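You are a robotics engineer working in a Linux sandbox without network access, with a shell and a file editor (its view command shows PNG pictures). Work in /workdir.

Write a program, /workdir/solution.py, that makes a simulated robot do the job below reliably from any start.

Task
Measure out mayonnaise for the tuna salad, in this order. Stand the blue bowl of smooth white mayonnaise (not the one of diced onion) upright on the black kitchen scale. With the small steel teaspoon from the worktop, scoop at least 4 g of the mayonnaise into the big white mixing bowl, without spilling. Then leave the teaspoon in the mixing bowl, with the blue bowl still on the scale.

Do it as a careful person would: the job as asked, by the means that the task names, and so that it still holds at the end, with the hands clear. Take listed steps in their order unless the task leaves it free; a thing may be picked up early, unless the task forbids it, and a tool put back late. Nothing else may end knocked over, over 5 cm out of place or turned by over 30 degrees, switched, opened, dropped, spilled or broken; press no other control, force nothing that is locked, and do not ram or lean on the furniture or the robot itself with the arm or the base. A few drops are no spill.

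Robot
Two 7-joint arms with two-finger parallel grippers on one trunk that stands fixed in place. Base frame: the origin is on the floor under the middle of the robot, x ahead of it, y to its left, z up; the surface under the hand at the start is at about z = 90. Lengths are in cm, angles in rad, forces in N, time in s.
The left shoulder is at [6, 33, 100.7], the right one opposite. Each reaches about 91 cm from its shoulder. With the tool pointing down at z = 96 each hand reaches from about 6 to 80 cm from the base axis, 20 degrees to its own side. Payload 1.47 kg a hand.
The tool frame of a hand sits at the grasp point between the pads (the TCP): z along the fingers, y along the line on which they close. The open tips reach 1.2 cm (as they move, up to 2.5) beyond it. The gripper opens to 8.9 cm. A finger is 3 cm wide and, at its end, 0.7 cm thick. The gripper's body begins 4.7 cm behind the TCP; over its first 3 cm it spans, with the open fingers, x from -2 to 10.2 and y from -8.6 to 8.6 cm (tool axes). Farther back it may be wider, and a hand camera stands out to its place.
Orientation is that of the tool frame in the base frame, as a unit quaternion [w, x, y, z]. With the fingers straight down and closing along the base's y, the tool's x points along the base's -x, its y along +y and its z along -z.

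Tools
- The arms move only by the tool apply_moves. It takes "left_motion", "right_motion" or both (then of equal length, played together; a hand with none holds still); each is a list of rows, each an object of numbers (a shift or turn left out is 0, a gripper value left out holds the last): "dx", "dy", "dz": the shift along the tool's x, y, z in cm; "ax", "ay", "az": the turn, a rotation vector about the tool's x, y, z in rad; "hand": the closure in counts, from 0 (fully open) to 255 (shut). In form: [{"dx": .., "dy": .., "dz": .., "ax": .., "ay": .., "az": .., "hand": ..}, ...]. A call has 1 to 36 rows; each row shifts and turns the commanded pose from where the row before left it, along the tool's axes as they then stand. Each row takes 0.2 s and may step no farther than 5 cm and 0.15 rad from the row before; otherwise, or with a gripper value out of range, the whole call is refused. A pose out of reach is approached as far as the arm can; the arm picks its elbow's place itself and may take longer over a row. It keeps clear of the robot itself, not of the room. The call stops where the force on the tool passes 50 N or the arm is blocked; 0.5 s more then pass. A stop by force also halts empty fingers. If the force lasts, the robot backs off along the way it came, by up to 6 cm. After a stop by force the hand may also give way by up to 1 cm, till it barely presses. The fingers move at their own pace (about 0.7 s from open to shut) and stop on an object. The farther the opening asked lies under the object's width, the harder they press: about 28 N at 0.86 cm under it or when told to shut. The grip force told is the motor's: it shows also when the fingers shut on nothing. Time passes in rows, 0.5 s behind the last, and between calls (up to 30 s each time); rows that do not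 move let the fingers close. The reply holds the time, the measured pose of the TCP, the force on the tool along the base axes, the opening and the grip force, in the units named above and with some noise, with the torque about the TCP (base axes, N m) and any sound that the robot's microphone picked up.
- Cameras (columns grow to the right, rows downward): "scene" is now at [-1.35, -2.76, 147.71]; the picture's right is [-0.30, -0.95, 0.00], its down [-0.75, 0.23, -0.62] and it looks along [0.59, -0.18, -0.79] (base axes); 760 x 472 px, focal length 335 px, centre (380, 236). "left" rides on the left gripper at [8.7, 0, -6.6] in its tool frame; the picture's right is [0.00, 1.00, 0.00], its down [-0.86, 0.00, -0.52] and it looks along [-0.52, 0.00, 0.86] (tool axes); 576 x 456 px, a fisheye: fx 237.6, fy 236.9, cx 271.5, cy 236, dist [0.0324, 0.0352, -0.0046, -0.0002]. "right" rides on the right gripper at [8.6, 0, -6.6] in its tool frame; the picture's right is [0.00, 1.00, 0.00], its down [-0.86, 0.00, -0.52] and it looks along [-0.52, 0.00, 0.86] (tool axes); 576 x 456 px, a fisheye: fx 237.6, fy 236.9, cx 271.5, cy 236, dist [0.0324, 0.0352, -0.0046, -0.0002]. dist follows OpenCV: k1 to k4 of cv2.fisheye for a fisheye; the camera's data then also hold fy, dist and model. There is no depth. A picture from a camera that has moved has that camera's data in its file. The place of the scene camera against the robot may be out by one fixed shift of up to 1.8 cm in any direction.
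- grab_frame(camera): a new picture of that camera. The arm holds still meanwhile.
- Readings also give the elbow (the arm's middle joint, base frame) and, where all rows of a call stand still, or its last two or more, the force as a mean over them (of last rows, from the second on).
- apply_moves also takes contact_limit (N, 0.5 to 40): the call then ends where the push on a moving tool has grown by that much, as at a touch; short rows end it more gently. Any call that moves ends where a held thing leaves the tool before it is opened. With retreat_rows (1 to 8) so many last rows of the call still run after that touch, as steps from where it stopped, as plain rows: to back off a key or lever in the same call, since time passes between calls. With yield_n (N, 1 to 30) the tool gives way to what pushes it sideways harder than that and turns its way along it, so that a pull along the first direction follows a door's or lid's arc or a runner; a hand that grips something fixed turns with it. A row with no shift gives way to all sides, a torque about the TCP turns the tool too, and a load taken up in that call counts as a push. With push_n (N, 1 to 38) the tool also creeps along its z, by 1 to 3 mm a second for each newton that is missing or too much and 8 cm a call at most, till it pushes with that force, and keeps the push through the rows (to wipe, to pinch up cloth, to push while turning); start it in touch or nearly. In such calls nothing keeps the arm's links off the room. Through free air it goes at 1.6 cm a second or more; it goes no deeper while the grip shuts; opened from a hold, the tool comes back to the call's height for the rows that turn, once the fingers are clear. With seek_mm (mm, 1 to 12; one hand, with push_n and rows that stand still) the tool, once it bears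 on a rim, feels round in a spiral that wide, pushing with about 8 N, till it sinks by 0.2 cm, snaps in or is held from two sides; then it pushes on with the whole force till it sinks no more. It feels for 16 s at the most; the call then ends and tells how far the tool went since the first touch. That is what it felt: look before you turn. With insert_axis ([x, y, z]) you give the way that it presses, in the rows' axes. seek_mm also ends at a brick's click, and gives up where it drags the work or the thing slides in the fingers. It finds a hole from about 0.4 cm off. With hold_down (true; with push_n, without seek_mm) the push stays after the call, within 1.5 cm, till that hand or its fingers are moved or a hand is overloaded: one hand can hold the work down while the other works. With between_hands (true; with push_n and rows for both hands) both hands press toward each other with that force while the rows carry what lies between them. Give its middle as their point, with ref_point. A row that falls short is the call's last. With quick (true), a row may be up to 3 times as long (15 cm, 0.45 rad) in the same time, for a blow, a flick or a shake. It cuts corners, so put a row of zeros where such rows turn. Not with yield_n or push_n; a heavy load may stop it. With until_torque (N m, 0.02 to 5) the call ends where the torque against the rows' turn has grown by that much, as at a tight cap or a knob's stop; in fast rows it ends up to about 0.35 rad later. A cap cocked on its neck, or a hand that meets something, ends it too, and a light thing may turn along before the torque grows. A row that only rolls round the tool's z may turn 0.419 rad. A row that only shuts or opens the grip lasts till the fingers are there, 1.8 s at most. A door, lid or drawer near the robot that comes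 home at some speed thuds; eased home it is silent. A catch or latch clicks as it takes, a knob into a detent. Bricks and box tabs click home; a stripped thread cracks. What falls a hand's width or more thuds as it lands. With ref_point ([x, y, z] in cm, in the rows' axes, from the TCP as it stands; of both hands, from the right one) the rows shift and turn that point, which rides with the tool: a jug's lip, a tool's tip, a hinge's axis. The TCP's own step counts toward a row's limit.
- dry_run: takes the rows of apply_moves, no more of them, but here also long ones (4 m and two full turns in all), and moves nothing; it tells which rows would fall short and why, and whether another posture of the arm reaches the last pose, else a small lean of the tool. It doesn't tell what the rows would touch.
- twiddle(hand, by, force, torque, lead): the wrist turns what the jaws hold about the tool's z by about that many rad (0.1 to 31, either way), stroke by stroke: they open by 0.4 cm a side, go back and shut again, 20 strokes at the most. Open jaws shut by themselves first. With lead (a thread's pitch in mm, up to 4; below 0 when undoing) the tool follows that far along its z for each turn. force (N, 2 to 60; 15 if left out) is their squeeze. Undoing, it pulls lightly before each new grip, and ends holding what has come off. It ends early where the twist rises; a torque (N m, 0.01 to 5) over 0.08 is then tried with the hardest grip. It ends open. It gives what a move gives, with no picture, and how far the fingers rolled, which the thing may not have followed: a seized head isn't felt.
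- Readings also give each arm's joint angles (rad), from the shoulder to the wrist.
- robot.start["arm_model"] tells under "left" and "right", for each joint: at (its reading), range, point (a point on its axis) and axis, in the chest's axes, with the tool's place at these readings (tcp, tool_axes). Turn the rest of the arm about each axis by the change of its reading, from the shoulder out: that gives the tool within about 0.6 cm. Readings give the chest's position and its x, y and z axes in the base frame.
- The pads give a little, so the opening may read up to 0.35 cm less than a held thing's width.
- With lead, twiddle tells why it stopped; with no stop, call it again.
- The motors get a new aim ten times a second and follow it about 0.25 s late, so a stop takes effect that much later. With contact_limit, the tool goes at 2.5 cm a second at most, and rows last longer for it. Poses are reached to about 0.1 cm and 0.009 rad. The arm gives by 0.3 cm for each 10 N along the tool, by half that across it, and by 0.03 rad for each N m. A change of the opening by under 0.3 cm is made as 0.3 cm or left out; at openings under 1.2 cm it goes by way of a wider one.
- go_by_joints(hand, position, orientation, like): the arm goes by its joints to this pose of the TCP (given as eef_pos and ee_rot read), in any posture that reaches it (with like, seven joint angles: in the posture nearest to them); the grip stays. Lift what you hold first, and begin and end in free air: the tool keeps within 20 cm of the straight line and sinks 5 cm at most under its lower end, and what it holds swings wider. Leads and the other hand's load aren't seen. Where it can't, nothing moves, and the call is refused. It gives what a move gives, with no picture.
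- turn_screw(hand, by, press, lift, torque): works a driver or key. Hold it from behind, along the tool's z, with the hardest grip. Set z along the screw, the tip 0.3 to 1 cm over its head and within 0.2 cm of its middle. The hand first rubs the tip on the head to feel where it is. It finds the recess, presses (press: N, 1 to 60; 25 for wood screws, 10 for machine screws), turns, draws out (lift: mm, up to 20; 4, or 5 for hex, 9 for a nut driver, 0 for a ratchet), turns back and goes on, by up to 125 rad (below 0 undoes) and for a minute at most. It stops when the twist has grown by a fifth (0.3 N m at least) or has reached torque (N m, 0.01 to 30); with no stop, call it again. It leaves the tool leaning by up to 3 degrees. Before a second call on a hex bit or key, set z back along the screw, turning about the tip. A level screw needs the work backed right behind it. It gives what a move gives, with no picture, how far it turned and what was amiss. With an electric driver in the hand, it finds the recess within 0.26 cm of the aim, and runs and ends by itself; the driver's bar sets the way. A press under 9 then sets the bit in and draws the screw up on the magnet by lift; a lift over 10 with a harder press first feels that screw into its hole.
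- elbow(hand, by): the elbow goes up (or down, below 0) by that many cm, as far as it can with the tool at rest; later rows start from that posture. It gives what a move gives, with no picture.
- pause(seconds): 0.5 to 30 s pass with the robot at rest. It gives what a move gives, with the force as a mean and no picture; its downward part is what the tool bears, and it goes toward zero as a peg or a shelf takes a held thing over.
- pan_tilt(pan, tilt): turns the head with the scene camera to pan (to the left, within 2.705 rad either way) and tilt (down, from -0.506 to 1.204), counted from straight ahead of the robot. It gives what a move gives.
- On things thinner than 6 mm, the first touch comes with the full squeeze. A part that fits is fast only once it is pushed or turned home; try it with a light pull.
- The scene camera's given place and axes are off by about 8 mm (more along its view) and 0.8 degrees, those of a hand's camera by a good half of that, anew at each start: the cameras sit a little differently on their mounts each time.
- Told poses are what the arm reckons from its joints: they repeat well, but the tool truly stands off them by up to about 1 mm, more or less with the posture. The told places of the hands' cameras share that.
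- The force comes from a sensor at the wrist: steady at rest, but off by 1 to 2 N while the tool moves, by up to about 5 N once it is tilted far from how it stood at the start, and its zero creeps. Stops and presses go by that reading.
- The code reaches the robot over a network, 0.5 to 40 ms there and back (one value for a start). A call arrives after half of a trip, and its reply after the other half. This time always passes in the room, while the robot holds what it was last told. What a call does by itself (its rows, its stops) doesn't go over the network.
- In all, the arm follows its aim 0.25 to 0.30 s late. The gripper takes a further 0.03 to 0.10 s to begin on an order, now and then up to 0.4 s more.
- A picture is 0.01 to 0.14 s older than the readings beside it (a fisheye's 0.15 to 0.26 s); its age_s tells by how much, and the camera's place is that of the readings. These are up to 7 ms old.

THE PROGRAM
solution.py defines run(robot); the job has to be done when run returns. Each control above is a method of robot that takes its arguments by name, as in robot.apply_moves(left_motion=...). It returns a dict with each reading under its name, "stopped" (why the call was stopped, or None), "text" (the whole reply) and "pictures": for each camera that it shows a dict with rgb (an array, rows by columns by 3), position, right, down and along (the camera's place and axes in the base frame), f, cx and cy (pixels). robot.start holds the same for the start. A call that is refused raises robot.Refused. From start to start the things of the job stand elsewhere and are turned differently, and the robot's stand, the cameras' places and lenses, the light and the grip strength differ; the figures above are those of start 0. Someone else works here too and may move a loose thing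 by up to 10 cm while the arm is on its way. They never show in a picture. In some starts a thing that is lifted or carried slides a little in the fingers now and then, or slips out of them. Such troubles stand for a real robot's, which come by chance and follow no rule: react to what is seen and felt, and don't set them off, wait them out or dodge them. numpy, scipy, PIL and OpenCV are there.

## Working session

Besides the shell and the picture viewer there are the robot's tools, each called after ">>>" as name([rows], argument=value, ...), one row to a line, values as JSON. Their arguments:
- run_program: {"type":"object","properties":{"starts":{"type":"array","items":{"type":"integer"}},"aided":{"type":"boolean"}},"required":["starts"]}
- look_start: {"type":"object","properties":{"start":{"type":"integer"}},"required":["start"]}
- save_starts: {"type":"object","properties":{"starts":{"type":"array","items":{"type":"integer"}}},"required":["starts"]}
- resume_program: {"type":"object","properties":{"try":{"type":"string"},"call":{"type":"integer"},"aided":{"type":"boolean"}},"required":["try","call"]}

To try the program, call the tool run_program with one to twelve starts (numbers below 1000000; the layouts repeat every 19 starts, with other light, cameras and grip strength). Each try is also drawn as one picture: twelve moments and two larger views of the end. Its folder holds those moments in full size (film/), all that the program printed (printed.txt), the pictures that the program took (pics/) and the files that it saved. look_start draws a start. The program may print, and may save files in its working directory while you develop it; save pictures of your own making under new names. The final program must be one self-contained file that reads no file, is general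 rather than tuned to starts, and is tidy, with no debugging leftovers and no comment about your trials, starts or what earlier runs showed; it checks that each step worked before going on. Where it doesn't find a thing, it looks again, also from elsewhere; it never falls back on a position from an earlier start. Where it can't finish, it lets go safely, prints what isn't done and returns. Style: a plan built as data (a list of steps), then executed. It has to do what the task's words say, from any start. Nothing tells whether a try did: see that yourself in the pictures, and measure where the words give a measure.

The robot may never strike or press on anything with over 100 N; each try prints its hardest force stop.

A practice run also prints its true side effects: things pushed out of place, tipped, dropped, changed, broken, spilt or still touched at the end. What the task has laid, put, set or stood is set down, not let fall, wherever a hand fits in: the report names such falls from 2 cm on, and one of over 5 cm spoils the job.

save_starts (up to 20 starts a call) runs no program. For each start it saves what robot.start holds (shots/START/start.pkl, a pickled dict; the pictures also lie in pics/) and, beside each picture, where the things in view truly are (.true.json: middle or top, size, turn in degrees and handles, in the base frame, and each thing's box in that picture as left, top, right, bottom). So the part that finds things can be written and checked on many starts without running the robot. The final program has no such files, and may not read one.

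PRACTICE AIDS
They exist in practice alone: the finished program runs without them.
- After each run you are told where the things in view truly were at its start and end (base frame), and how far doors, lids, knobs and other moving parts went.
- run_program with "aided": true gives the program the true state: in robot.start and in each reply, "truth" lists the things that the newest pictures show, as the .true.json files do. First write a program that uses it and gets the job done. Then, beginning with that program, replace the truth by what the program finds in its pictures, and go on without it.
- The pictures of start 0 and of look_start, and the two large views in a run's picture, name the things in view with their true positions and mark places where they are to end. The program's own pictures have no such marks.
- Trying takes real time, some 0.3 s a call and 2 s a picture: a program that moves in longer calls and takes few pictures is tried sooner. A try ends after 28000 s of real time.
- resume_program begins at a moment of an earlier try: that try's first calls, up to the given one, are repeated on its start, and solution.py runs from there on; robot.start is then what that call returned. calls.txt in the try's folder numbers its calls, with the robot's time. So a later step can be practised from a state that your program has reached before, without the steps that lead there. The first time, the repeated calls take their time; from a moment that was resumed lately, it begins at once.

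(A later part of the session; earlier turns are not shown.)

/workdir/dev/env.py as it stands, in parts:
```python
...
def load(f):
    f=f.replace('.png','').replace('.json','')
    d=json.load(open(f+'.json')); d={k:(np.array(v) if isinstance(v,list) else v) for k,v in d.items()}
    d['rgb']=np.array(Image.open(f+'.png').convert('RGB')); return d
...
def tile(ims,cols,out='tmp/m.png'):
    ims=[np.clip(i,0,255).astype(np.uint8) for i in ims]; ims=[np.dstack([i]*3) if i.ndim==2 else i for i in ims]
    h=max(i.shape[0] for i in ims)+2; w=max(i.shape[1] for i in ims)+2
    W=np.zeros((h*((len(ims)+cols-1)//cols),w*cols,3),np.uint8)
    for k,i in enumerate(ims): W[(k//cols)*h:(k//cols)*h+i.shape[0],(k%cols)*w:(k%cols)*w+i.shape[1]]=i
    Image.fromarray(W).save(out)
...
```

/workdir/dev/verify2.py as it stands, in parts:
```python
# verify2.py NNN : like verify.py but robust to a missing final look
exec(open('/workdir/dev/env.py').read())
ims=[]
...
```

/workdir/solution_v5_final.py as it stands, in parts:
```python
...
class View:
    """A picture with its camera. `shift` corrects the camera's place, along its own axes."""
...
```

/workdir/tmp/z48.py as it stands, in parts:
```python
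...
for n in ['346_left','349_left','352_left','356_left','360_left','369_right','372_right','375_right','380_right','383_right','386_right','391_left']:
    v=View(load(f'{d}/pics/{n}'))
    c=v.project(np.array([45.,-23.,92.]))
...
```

View /workdir/tmp/verify040.png

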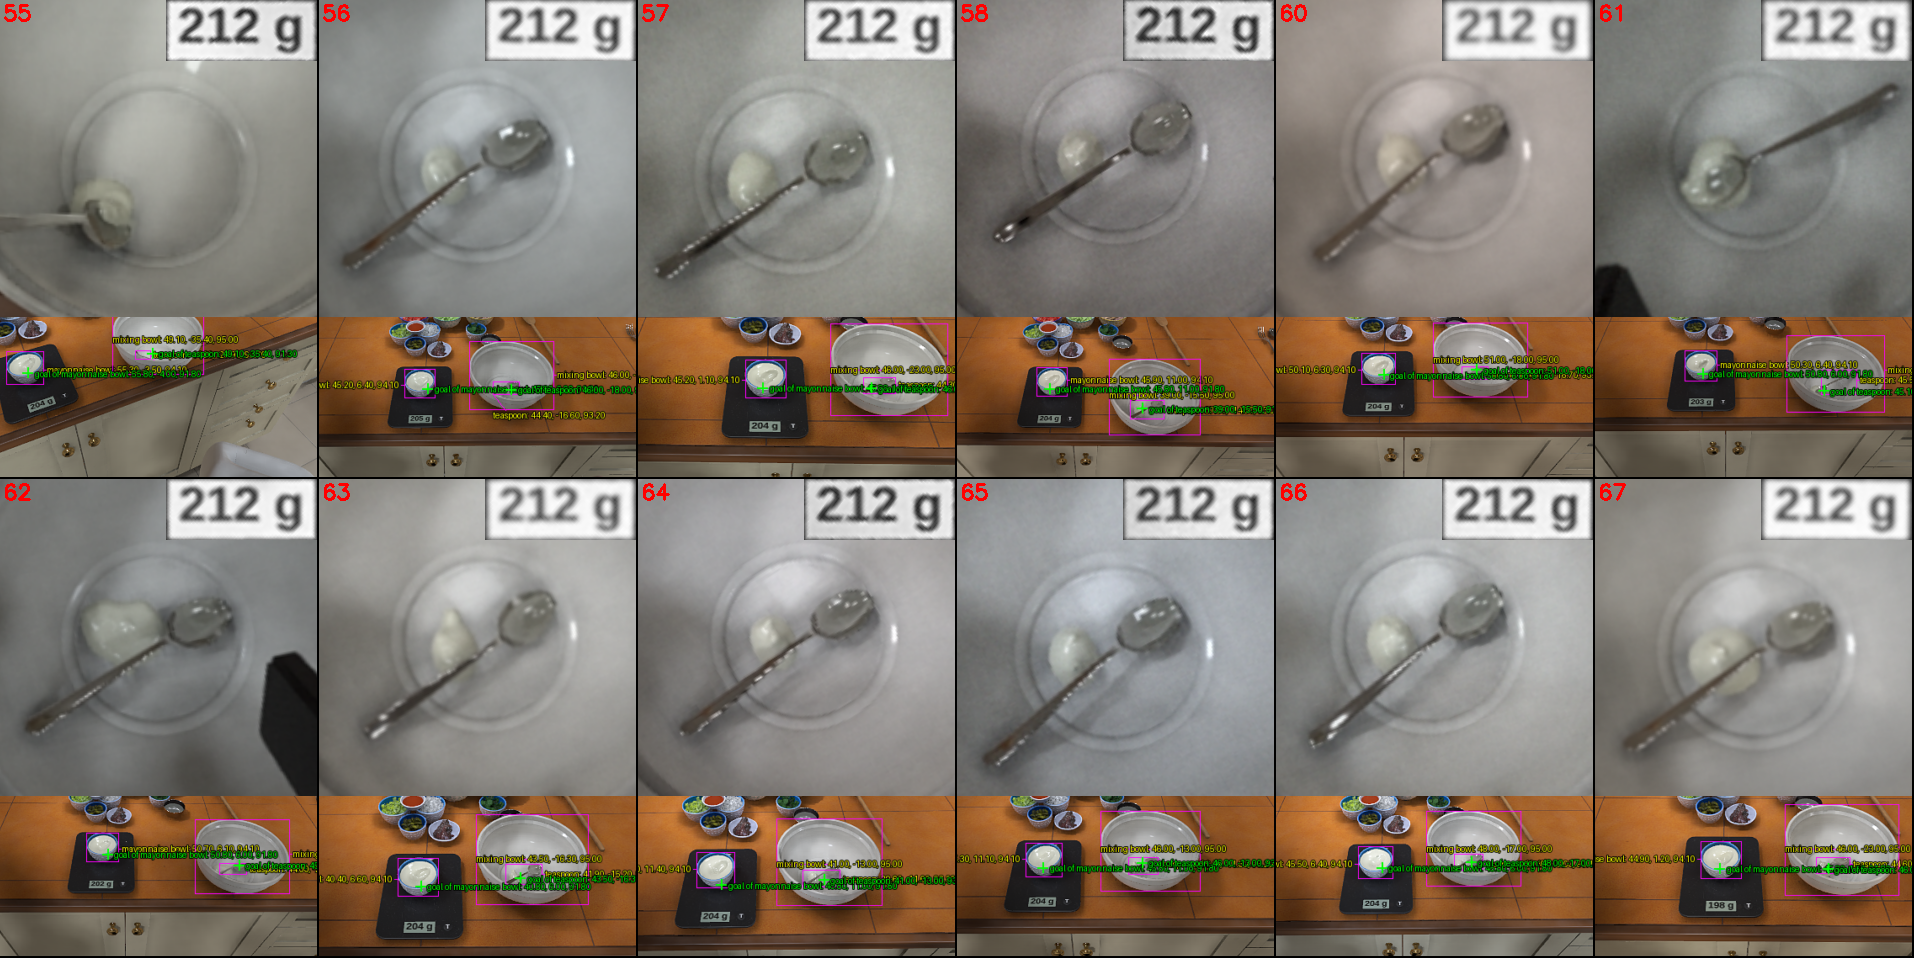

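View /workdir/runs/040_start55/film.png

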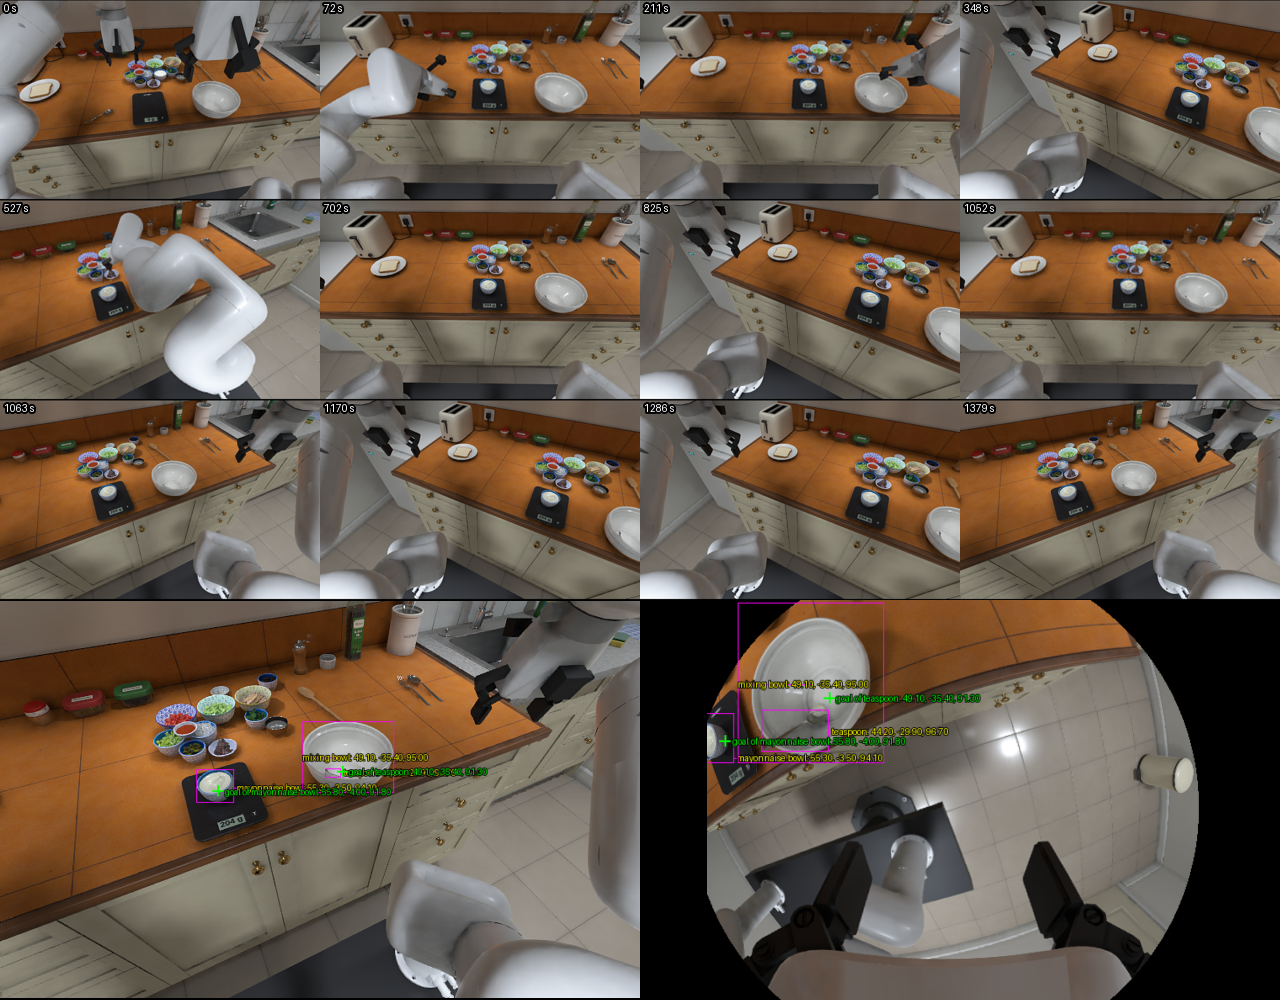

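```bash
cd /workdir && sed -n 125,175p runs/040_start55/calls.txt | paste - - - ; echo; tail -60 runs/040_start61/calls.txt | head -36 | paste - - -; ls runs/040_start55/pics | grep png | sed -n 25,62p | paste - - - - - -; sed -n 905,1068p solution.py
```

```text
125 179.0 s apply_moves	126 180.0 s pause	127 181.4 s apply_moves
128 182.7 s apply_moves	129 185.1 s go_by_joints	130 185.8 s apply_moves
131 188.2 s apply_moves	132 189.2 s pause	133 189.3 s grab_frame
134 190.6 s apply_moves	135 191.7 s pause	136 191.7 s grab_frame
137 193.3 s apply_moves	138 194.3 s pause	139 194.3 s grab_frame
140 199.7 s apply_moves	141 200.7 s pause	142 200.8 s grab_frame
143 202.1 s apply_moves	144 203.2 s pause	145 203.2 s grab_frame
146 204.8 s apply_moves	147 205.8 s pause	148 205.8 s grab_frame
149 210.9 s apply_moves	150 213.1 s go_by_joints	151 214.1 s pan_tilt
152 214.2 s grab_frame	153 220.1 s pan_tilt	154 220.1 s grab_frame
155 226.5 s pan_tilt	156 226.5 s grab_frame	157 235.9 s apply_moves
158 236.9 s pause	159 236.9 s grab_frame	160 238.3 s apply_moves
161 239.3 s pause	162 239.4 s grab_frame	163 241.9 s apply_moves
164 242.9 s pause	165 243.0 s grab_frame	166 249.1 s apply_moves
167 250.1 s pause	168 250.1 s grab_frame	169 251.7 s apply_moves
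170 252.7 s pause	171 252.7 s grab_frame	172 254.7 s apply_moves
173 255.7 s pause	174 255.7 s grab_frame	175 261.9 s apply_moves

159 212.8 s grab_frame	160 219.9 s apply_moves	161 221.7 s apply_moves
162 222.7 s pause	163 222.7 s grab_frame	164 224.7 s apply_moves
165 225.7 s pause	166 225.7 s grab_frame	167 226.7 s apply_moves
168 228.1 s apply_moves	169 229.1 s pause	170 229.1 s grab_frame
171 231.2 s apply_moves	172 232.2 s pause	173 232.2 s grab_frame
174 234.4 s apply_moves	175 235.4 s pause	176 235.5 s grab_frame
177 242.9 s apply_moves	178 244.4 s apply_moves	179 245.4 s pause
180 245.4 s grab_frame	181 247.4 s apply_moves	182 248.4 s pause
183 248.4 s grab_frame	184 252.7 s apply_moves	185 253.7 s pause
186 253.7 s grab_frame	187 253.9 s dry_run	188 260.3 s apply_moves
189 261.6 s apply_moves	190 263.0 s apply_moves	191 266.4 s go_by_joints
192 267.1 s apply_moves	193 269.7 s apply_moves	194 270.7 s pause
093_left.png	098_left.png	104_left.png	107_left.png	117_left.png	120_left.png
123_left.png	128_left.png	131_left.png	136_left.png	139_left.png	143_left.png
148_left.png	158_right.png	161_right.png	164_right.png	168_right.png	171_right.png
174_right.png	179_scene.png	181_scene.png	183_scene.png	186_right.png	190_right.png
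193_right.png	196_right.png	200_right.png	203_right.png	206_right.png	209_right.png
213_right.png	216_right.png	219_right.png	223_right.png	226_right.png	229_right.png
232_right.png	236_right.png				
SEARCH_MIDDLE, SEARCH_HALF = np.array([54.0, 0.0, WORKTOP]), (34.0, 50.0)
MIXING_PROFILE = (4.6, 6.8, 8.3, 9.3, 10.0), (MIXING_FLOOR, 2.6, 4.2, 6.6, MIXING_HEIGHT)


class Kitchen:
    """The two arms, where each thing was last seen, and how far the scooping has got."""

    def __init__(self, robot):
        self.robot = robot
        self.things, readings = {}, dict(robot.start)
        self.arms = [Arm(robot, side, readings, self.things) for side in ("left", "right")]
        self.spoon_arm, self.bowl_arm = self.arms
        self.spoon_in_use = False
        self.weights, self.shakes_left = [], []
        self.grams_given = 0.0

    @property
    def grams_taken(self):
        return self.weights[0] - self.weights[-1] if self.weights else 0

    def choose_spoon_arm(self):
        """Changes arms if the other one is much nearer to the teaspoon; readies one and takes the other aside."""
        place = self.things[SPOON].place
        if apart(self.bowl_arm.shoulder, place) < apart(self.spoon_arm.shoulder, place) - 15:
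            self.spoon_arm, self.bowl_arm = self.bowl_arm, self.spoon_arm
        self.bowl_arm.park()
        self.spoon_arm.rise()
        self.spoon_arm.grip(FULL_OPENING)
        return self.spoon_arm

    def on_scale(self, points, margin=0.0):
        if SCALE not in self.things:
            return False
        scale = self.things[SCALE]
        return within((points - scale.place) @ turn("z", scale.heading), 0, np.add(SCALE_HALF, margin))

    def ground(self, points, margin=0.0):
        """The height of the worktop or the scale under points."""
        return WORKTOP + SCALE_HEIGHT * self.on_scale(points, margin)

    def surface(self, points, margin):
        """The greatest height of the worktop, the scale and the two bowls within `margin` of points."""
        bowl, from_middle = self.things[BLUE_BOWL], apart(points, self.things[MIXING_BOWL].place)
        in_mixing_bowl = WORKTOP + np.interp(from_middle + margin, *MIXING_PROFILE)
        return np.maximum.reduce([self.ground(points, margin),
                                  bowl.place[2] * (apart(points, bowl.place) < MAYO_RADIUS + margin),
                                  in_mixing_bowl * (from_middle < MIXING_RADIUS + margin)])

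    def spot(self, name, view, near, half, heading=None):
        """Looks for a thing in one view and remembers it if it is there."""
        if name == SCALE:
            thing = find_scale(view, near, half, heading)
        elif name == MIXING_BOWL:
            thing = find_mixing_bowl(view, near, half)
        elif name == SPOON:
            thing = glimpse_spoon(view, near, half)
        else:
            smooth = np.max(half) > MAYO_RADIUS and not self.spoon_in_use
            thing = find_mayonnaise(view, at_height(near, self.ground(near) + MAYO_HEIGHT), half, smooth)
            if thing and self.ground(thing.place) != self.ground(near):
                rim = at_height(thing.place, self.ground(thing.place) + MAYO_HEIGHT)
                thing = find_mayonnaise(view, rim, 4.0, smooth)
        if thing:
            self.things[name] = thing
        return thing

    def spot_again(self, name, view):
        """Looks for a thing where it was, then as far round that place as someone may have moved it."""
        before = self.things[name]
        return self.spot(name, view, before.place, 12.0, before.heading)

    def weigh(self, view):
        """Returns what the scale shows, if the view makes it out, and notes it unless something has been added."""
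        scale = self.spot_again(SCALE, view)
        grams = scale and read_scale(view, scale)
        if grams and grams <= max(self.weights, default=grams):
            self.weights.append(grams)
        return grams

    def overview(self, pan=0.0):
        self.bowl_arm.call("pan_tilt", pan=pan, tilt=0.85)
        return View(self.robot.grab_frame(camera="scene")["pictures"]["scene"])

    def guesses(self, name):
        """Places to look for a thing: where it was and nearby, where the scene camera shows it, then all over."""
        if name in self.things:
            yield self.things[name].place
            yield self.things[name].place + (3.5, 3.5, 0)
        for pan in (0.0, 0.45, -0.45):
            for arm in self.arms:
                arm.park()
            if self.spot(name, self.overview(pan), SEARCH_MIDDLE, SEARCH_HALF):
                yield self.things[name].place
        for y, x in product((24, 0, -24), (-12, 12)):
            yield SEARCH_MIDDLE + (x, y, 0)

    def locate(self, name, height=26.0):
        """Finds a bowl or the scale from above with the hand's camera; returns it and the view."""
        for guess in self.guesses(name):
            for _ in range(2):
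                view = self.bowl_arm.look_down_on(guess, height)
                thing = self.spot(name, view, guess, 14.0)
                if not thing:
                    break
                if apart(thing.place, guess) < 6:
                    return thing, view
                guess = thing.place
        raise Trouble(f"the {name} was not found")

    def buried(self, spoon):
        return clearance(spoon.points(SPOON_HEAD), self.things[BLUE_BOWL]) < -1.2

    def spoon_in(self, views, near):
        """The teaspoon in these views: in the mayonnaise, flat on the ground if that fits, or propped up."""
        bowl = self.things[BLUE_BOWL]
        if self.spoon_in_use and apart(near, bowl.place) < 15:
            spoon = find_buried_spoon(views, bowl)
            if spoon and self.buried(spoon):
                return spoon
        spoon = find_spoon(views, near, 13.0)
        if not spoon:
            return None
        under_end, under_head = (self.ground(point) for point in spoon.points([handle_point(-6.9), SPOON_HEAD]))
        flat = Thing(at_height(spoon.place, min(under_end, under_head) + SPOON_MIDDLE), spoon.heading)
        if spoon.place[2] < WORKTOP + SPOON_MIDDLE + 0.1 or (
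                under_end == under_head and abs(spoon.place[2] - flat.place[2]) < 1.0
                and max(resting_matches(views, flat)) > 0.9 * spoon_match(views, spoon.points(SPOON_OUTLINE))):
            spoon = fit_spoon(views, flat)[0]
        return replace(spoon, roll=0.0)

    def locate_spoon(self):
        """Finds the teaspoon from three places above it; returns it and the views."""
        for guess in self.guesses(SPOON):
            for _ in range(2):
                views = [self.spoon_arm.look_down_on(guess), *self.spoon_arm.look_from_both_sides(guess)]
                spoon = self.spoon_in(views, guess)
                if not spoon:
                    break
                self.things[SPOON] = spoon
                if apart(spoon.place, guess) < 7:
                    return spoon, views
                guess = spoon.place
        raise Trouble("the teaspoon was not found")


def survey(kitchen):
    for arm in kitchen.arms:
        arm.park()
        if not arm.calibrate():
            arm.look_down_on(arm.shoulder + (45, 0, 0))
            arm.calibrate()
            arm.park()
    view = kitchen.overview()
    for name in (SCALE, MIXING_BOWL, BLUE_BOWL):
        if not kitchen.spot(name, view, SEARCH_MIDDLE, SEARCH_HALF):
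            kitchen.locate(name)
    if not kitchen.spot(SPOON, view, SEARCH_MIDDLE, SEARCH_HALF):
        kitchen.locate_spoon()


def all_found(kitchen):
    return len(kitchen.things) == 4
```

```bash
cd /workdir && ls src; grep -n "^def \|^class " solution.py | sed -n 1,70p; awk '/^def spoon_outline/,/^class Hold/' solution.py
```

```text
a_head.py
b_view.py
c_find.py
d_read.py
e_arm.py
f_kitchen.py
g_bowl.py
h_spoon.py
i_scoop.py
z_plan.py
26:class Trouble(Exception):
30:class Setback(Trouble):
36:def turn(axis, degrees):
40:def aim(heading, lean=0.0):
45:def towards(heading):
49:def bearing(vector):
53:def wrap(degrees):
57:def at_height(point, z):
61:def apart(a, b):
66:def angle_between(axes_a, axes_b):
70:def ellipse(half_x, half_y, count=72):
75:def rectangle(half_x, half_y, count=16, share=0.85):
82:def climb(score, start, steps, rounds=5):
99:class Thing:
119:class View:
186:def edge_field(rgb):
194:def plan_grid(middle, half, cell):
201:def within(grid, middle, half):
205:def stencil(half, cell, heading=0.0):
211:def mean_under(plan, mask):
215:def mean_seen(plan, seen, mask):
220:def peak(scores):
224:def camera_shift(picture, tcp, tool, opening):
252:def find_mayonnaise(view, middle, half, smooth):
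278:def find_mixing_bowl(view, middle, half):
306:def find_scale(view, middle, half, heading=None):
341:def ridge(plan, stretch, across):
347:def glimpse_spoon(view, middle, half):
367:def find_dishes(views, middle, half):
395:def dollop_area(view, mixing):
409:def handle_point(along, side=0, grow=0.0):
415:def spoon_outline(grow=0.0):
433:def outline_fits(views, outlines):
438:def spoon_match(views, outlines, buried=False):
444:def spoon_likeness(views, spoon):
456:def best_spoon(views, spoons, buried=False):
460:def fit_spoon(views, spoon, rise=False, pitch=False, buried=False):
468:def resting_matches(views, spoon):
474:def spoon_candidates(view, middle, half, count=6):
501:def placed_in_depth(views, candidate):
514:def find_spoon(views, middle, half):
521:def find_buried_spoon(views, bowl):
531:def refit_spoon(view, spoon, buried):
540:class Hold:
612:def standardised(values):
617:def display_picture(view, scale, cell):
634:def digit_ink(picture, cell, middle):
642:def read_scale(view, scale):
673:def box(xs, ys, zs):
677:def finger_parts(opening):
685:def linkage_parts(opening):
692:def body_points(opening):
701:def hand_points(opening):
705:def clearance(points, thing):
710:class Arm:
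909:class Kitchen:
1050:def survey(kitchen):
1065:def all_found(kitchen):
1075:def way_out(heading):
1080:def bowl_grasp(bowl, heading):
1085:def best_bowl_heading(arm, bowl, others):
1100:def carrying_way(bowl, grasp, start, goal, others):
1124:def bowl_still_there(kitchen, tolerance):
1132:def grip_bowl(kitchen):
1155:def carry_bowl_over_pan(kitchen, heading, others):
1172:def set_bowl_down(arm):
1178:def pan_middle(kitchen):
1182:def bowl_seen_on_pan(kitchen, view):
1191:def bowl_stands_on_scale(kitchen):
1196:def stand_bowl_on_scale(kitchen):
def spoon_outline(grow=0.0):
    """Forty points round the head and forty round the handle, and the same a little farther along."""
    def points(step):
        angles, along = np.linspace(-2.6, 2.6, 40) + step, np.linspace(-6.4, 1.7, 18) + step
        head = np.stack([HEAD_OFFSET + (HEAD_HALF[0] + grow) * np.cos(angles),
                         (HEAD_HALF[1] + grow) * np.sin(angles), np.full(40, 0.15)], -1)
        end = handle_point(np.full(4, -6.93 - grow), np.linspace(-0.4, 0.4, 4) + step)
        return np.vstack([head, handle_point(along[::-1], -1, grow), end, handle_point(along, 1, grow)])

    return np.stack([points(0.0), points(0.04)])


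SPOON_OUTLINE = spoon_outline()
SPOON_HEAD = np.array([HEAD_OFFSET, 0.0, -0.3])
SPOON_MATCH, HANDLE_MATCH = 0.25, 0.4
UPSIDE_DOWN = (-2.0, 180.0)  # pitch and roll


def outline_fits(views, outlines):
    outlines = np.asarray(outlines)
    return np.mean([view.follows(outlines[..., 0, :, :], outlines[..., 1, :, :]) for view in views], axis=0)


def spoon_match(views, outlines, buried=False):
    """How well each placed SPOON_OUTLINE follows the views' edges, from 0 to 1; a `buried` head does not count."""
    head, handle = (np.maximum(part.mean(axis=-1), 0) for part in np.split(outline_fits(views, outlines), 2, axis=-1))
    return handle if buried else np.sqrt(head * handle)


def spoon_likeness(views, spoon):
    """A stricter measure: edges all round and few just outside, no colour within, the same ground on both sides."""
    on, outside = outline_fits(views, spoon.points([SPOON_OUTLINE, spoon_outline(0.6)])).reshape(2, 8, 10).mean(axis=2)
    steel, ground = (np.array([view.sample(view.rgb, spoon.points(local)) for view in views])
                     for local in (handle_point(np.linspace(-6, 6, 25)), spoon_outline(0.9)[0].reshape(2, 40, 3)))
    colour = np.median(np.ptp(steel, axis=-1) / (steel.max(axis=-1) + 15))
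    opposite = ground[:, :, ::-1]
    unlike = np.median(np.abs(ground - opposite).sum(axis=-1) / ((ground + opposite).sum(axis=-1) + 60))
    edges = np.exp(np.log(np.maximum(on - np.maximum(outside, 0) / 2, 0.02)).mean())
    return edges * np.clip(1.7 - 3 * colour, 0, 1) * np.clip(1.5 - 6 * unlike, 0, 1)


def best_spoon(views, spoons, buried=False):
    return spoons[int(np.argmax(spoon_match(views, [spoon.points(SPOON_OUTLINE) for spoon in spoons], buried)))]


def fit_spoon(views, spoon, rise=False, pitch=False, buried=False):
    """Shifts, turns and rolls the spoon till it fits the views best; it may also `rise` and `pitch`."""
    pose, match = climb(lambda p: spoon_match(views, Thing(p[:3], *p[3:]).points(SPOON_OUTLINE), buried),
                        [*spoon.place, spoon.heading, spoon.pitch, spoon.roll],
                        [0.16, 0.16, 0.3 * rise, 1.5, 2.5 * pitch, 0 if buried else 10.0], 3)
    return Thing(pose[:3], *pose[3:]), match


def resting_matches(views, spoon):
    """How well a spoon that lies flat near this one fits the views: hollow side up, and hollow side down."""
    return [max(fit_spoon(views, Thing(spoon.place + shift, spoon.heading, *rest), rise=True)[1]
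                for shift in ellipse(0.4, 0.4, 4)) for rest in ((0, 0), UPSIDE_DOWN)]


def spoon_candidates(view, middle, half, count=6):
    """The most spoon-like outlines in one view from above, whatever they lie on; their heights are vague."""
    cell = 0.18
    level = plan_grid(at_height(middle, 0), half + 8, cell)
    heights = WORKTOP + np.array([0.8, 2.4, 4.0, 5.6])
    spectra = np.array([np.fft.fft2(edge_field(view.sample(view.rgb, level + height * UP))
                                    * view.sample(view.seen, level + height * UP)) for height in heights])
    searched = within(level, middle, half)
    found = []
    for heading in range(0, 360, 3):
        points, ahead = Thing(np.zeros(3), heading).points(SPOON_OUTLINE)
        doubled_normals = -np.exp(2j * np.angle((ahead - points) @ np.array([1, 1j, 0])))
        score = searched
        for part in np.split(np.arange(80), (20, 40)):
            kernel = np.zeros(level.shape[:2], np.complex64)
            np.add.at(kernel, tuple(-np.round(points[part, :2] / cell).astype(int).T), doubled_normals[part].conj())
            score = score * np.maximum(np.fft.ifft2(spectra * np.fft.fft2(kernel)).real, 0)
        layer, row, column = peak(score)
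        found.append((score.max(), Thing(level[row, column] + heights[layer] * UP, heading)))
    candidates = []
    for _, spoon in sorted(found, key=lambda pair: -pair[0]):
        if all(apart(spoon.place, other.place) > 2.5 or abs(wrap(spoon.heading - other.heading)) > 20
               for other in candidates):
            candidates.append(spoon)
    return candidates[:count]


def placed_in_depth(views, candidate):
    """Gives a candidate from the first view the height and pitch on which all views agree."""
    head = candidate.points((HEAD_OFFSET, 0, 0))
    sight = (views[0].position - head) / np.linalg.norm(views[0].position - head)
    spoons = []
    for height, slope in product(WORKTOP + np.arange(0.5, 8.6, 0.3), np.arange(-0.9, 0.91, 0.04)):
        axis = towards(candidate.heading) + slope * sight
        axis /= np.linalg.norm(axis)
        place = head + sight * (height - head[2]) / sight[2] - HEAD_OFFSET * axis
        spoons.append(Thing(place, bearing(axis), np.degrees(np.arcsin(axis[2]))))
    return fit_spoon(views, best_spoon(views, spoons), rise=True, pitch=True)[0]


def find_spoon(views, middle, half):
    """The teaspoon in views from different places, flat or propped up on something."""
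    spoons = [placed_in_depth(views, candidate) for candidate in spoon_candidates(views[0], middle, half)]
    likeness = [spoon_likeness(views, spoon) for spoon in spoons]
    return spoons[int(np.argmax(likeness))] if max(likeness) > SPOON_MATCH else None


def find_buried_spoon(views, bowl):
    """The teaspoon by its handle alone, as it leans on the blue bowl's rim with its head in the mayonnaise."""
    spoons = []
    for azimuth, swing, (rest, pitch) in product(range(0, 360, 2), np.arange(-21, 22, 1.5), ((-0.9, -27), (0.1, -35))):
        spoon = Thing(bowl.place - (MAYO_RADIUS - 0.3) * towards(azimuth), wrap(azimuth + swing), pitch)
        spoons.append(replace(spoon, place=spoon.points(-handle_point(rest))))
    spoon, match = fit_spoon(views, best_spoon(views, spoons, buried=True), rise=True, pitch=True, buried=True)
    return spoon if match > HANDLE_MATCH else None


def refit_spoon(view, spoon, buried):
    """The teaspoon's exact place, if it still lies within a centimetre of where it was seen."""
    nearby = [replace(spoon, place=spoon.place + shift, heading=spoon.heading + swing)
              for shift in plan_grid(np.zeros(3), 0.8, 0.16).reshape(-1, 3) for swing in (-3, -1.5, 0, 1.5, 3)]
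    spoon, match = fit_spoon([view], best_spoon([view], nearby, buried), buried=buried)
    return spoon if match > SPOON_MATCH else None


@dataclass
class Hold:
```

```bash
cd /workdir && sed -n 100,130p runs/040_start55/calls.txt | paste - - - ; for s in 58 60; do echo; echo $s; tail -42 runs/040_start$s/calls.txt | paste - - - -; done; cat > tmp/z55.py <<'EOF'
exec(open('/workdir/dev/env.py').read())
d='runs/040_start55'
ims=[]
for n in ['139_left','143_left','148_left','158_right','161_right','164_right']:
    v=View(load(f'{d}/pics/{n}'))
    crop=v.rgb.clip(0,255).astype(np.uint8).copy()
    cv2.putText(crop,n,(3,20),0,0.7,(255,0,0),2); ims.append(crop)
tile(ims,3,'tmp/z55.png')
EOF
python3 tmp/z55.py
```

```text
100 137.3 s grab_frame	101 139.1 s apply_moves	102 140.1 s pause
103 140.2 s grab_frame	104 146.6 s apply_moves	105 149.0 s apply_moves
106 150.0 s pause	107 150.1 s grab_frame	108 152.1 s apply_moves
109 153.1 s pause	110 153.2 s grab_frame	111 154.2 s apply_moves
112 155.6 s apply_moves	113 156.6 s pause	114 156.6 s grab_frame
115 160.1 s apply_moves	116 161.2 s pause	117 161.2 s grab_frame
118 163.8 s apply_moves	119 164.8 s pause	120 164.9 s grab_frame
121 172.3 s apply_moves	122 173.9 s apply_moves	123 174.9 s pause
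124 174.9 s grab_frame	125 179.0 s apply_moves	126 180.0 s pause
127 181.4 s apply_moves	128 182.7 s apply_moves	129 185.1 s go_by_joints
130 185.8 s apply_moves		

58
71 100.3 s apply_moves	72 101.9 s apply_moves	73 102.9 s pause	74 102.9 s grab_frame
75 106.5 s apply_moves	76 107.5 s pause	77 107.5 s grab_frame	78 107.7 s dry_run
79 114.0 s apply_moves	80 119.8 s apply_moves	81 126.6 s apply_moves	82 127.6 s pause
83 127.6 s grab_frame	84 129.3 s apply_moves	85 130.3 s pause	86 130.3 s grab_frame
87 132.7 s apply_moves	88 133.7 s pause	89 133.7 s grab_frame	90 134.6 s apply_moves
91 136.5 s apply_moves	92 137.5 s apply_moves	93 139.0 s apply_moves	94 140.6 s apply_moves
95 143.2 s go_by_joints	96 144.0 s apply_moves	97 146.7 s apply_moves	98 147.7 s pause
99 147.8 s grab_frame	100 149.1 s apply_moves	101 150.1 s pause	102 150.1 s grab_frame
103 151.7 s apply_moves	104 152.7 s pause	105 152.7 s grab_frame	106 157.5 s apply_moves
107 159.6 s go_by_joints	108 163.2 s apply_moves	109 164.2 s pause	110 164.2 s grab_frame
111 165.8 s apply_moves	112 168.1 s go_by_joints		

60
71 104.4 s apply_moves	72 106.0 s apply_moves	73 107.0 s pause	74 107.0 s grab_frame
75 110.4 s apply_moves	76 111.4 s pause	77 111.4 s grab_frame	78 111.7 s dry_run
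79 118.1 s apply_moves	80 123.8 s apply_moves	81 130.6 s apply_moves	82 131.6 s pause
83 131.6 s grab_frame	84 133.4 s apply_moves	85 134.4 s pause	86 134.4 s grab_frame
87 136.7 s apply_moves	88 137.7 s pause	89 137.8 s grab_frame	90 138.7 s apply_moves
91 140.6 s apply_moves	92 141.5 s apply_moves	93 142.8 s apply_moves	94 144.4 s apply_moves
95 146.6 s go_by_joints	96 148.1 s apply_moves	97 150.8 s apply_moves	98 151.8 s pause
99 151.8 s grab_frame	100 153.2 s apply_moves	101 154.2 s pause	102 154.2 s grab_frame
103 155.8 s apply_moves	104 156.8 s pause	105 156.8 s grab_frame	106 161.5 s apply_moves
107 163.7 s go_by_joints	108 166.8 s apply_moves	109 167.9 s pause	110 167.9 s grab_frame
111 169.5 s apply_moves	112 171.2 s go_by_joints		
```

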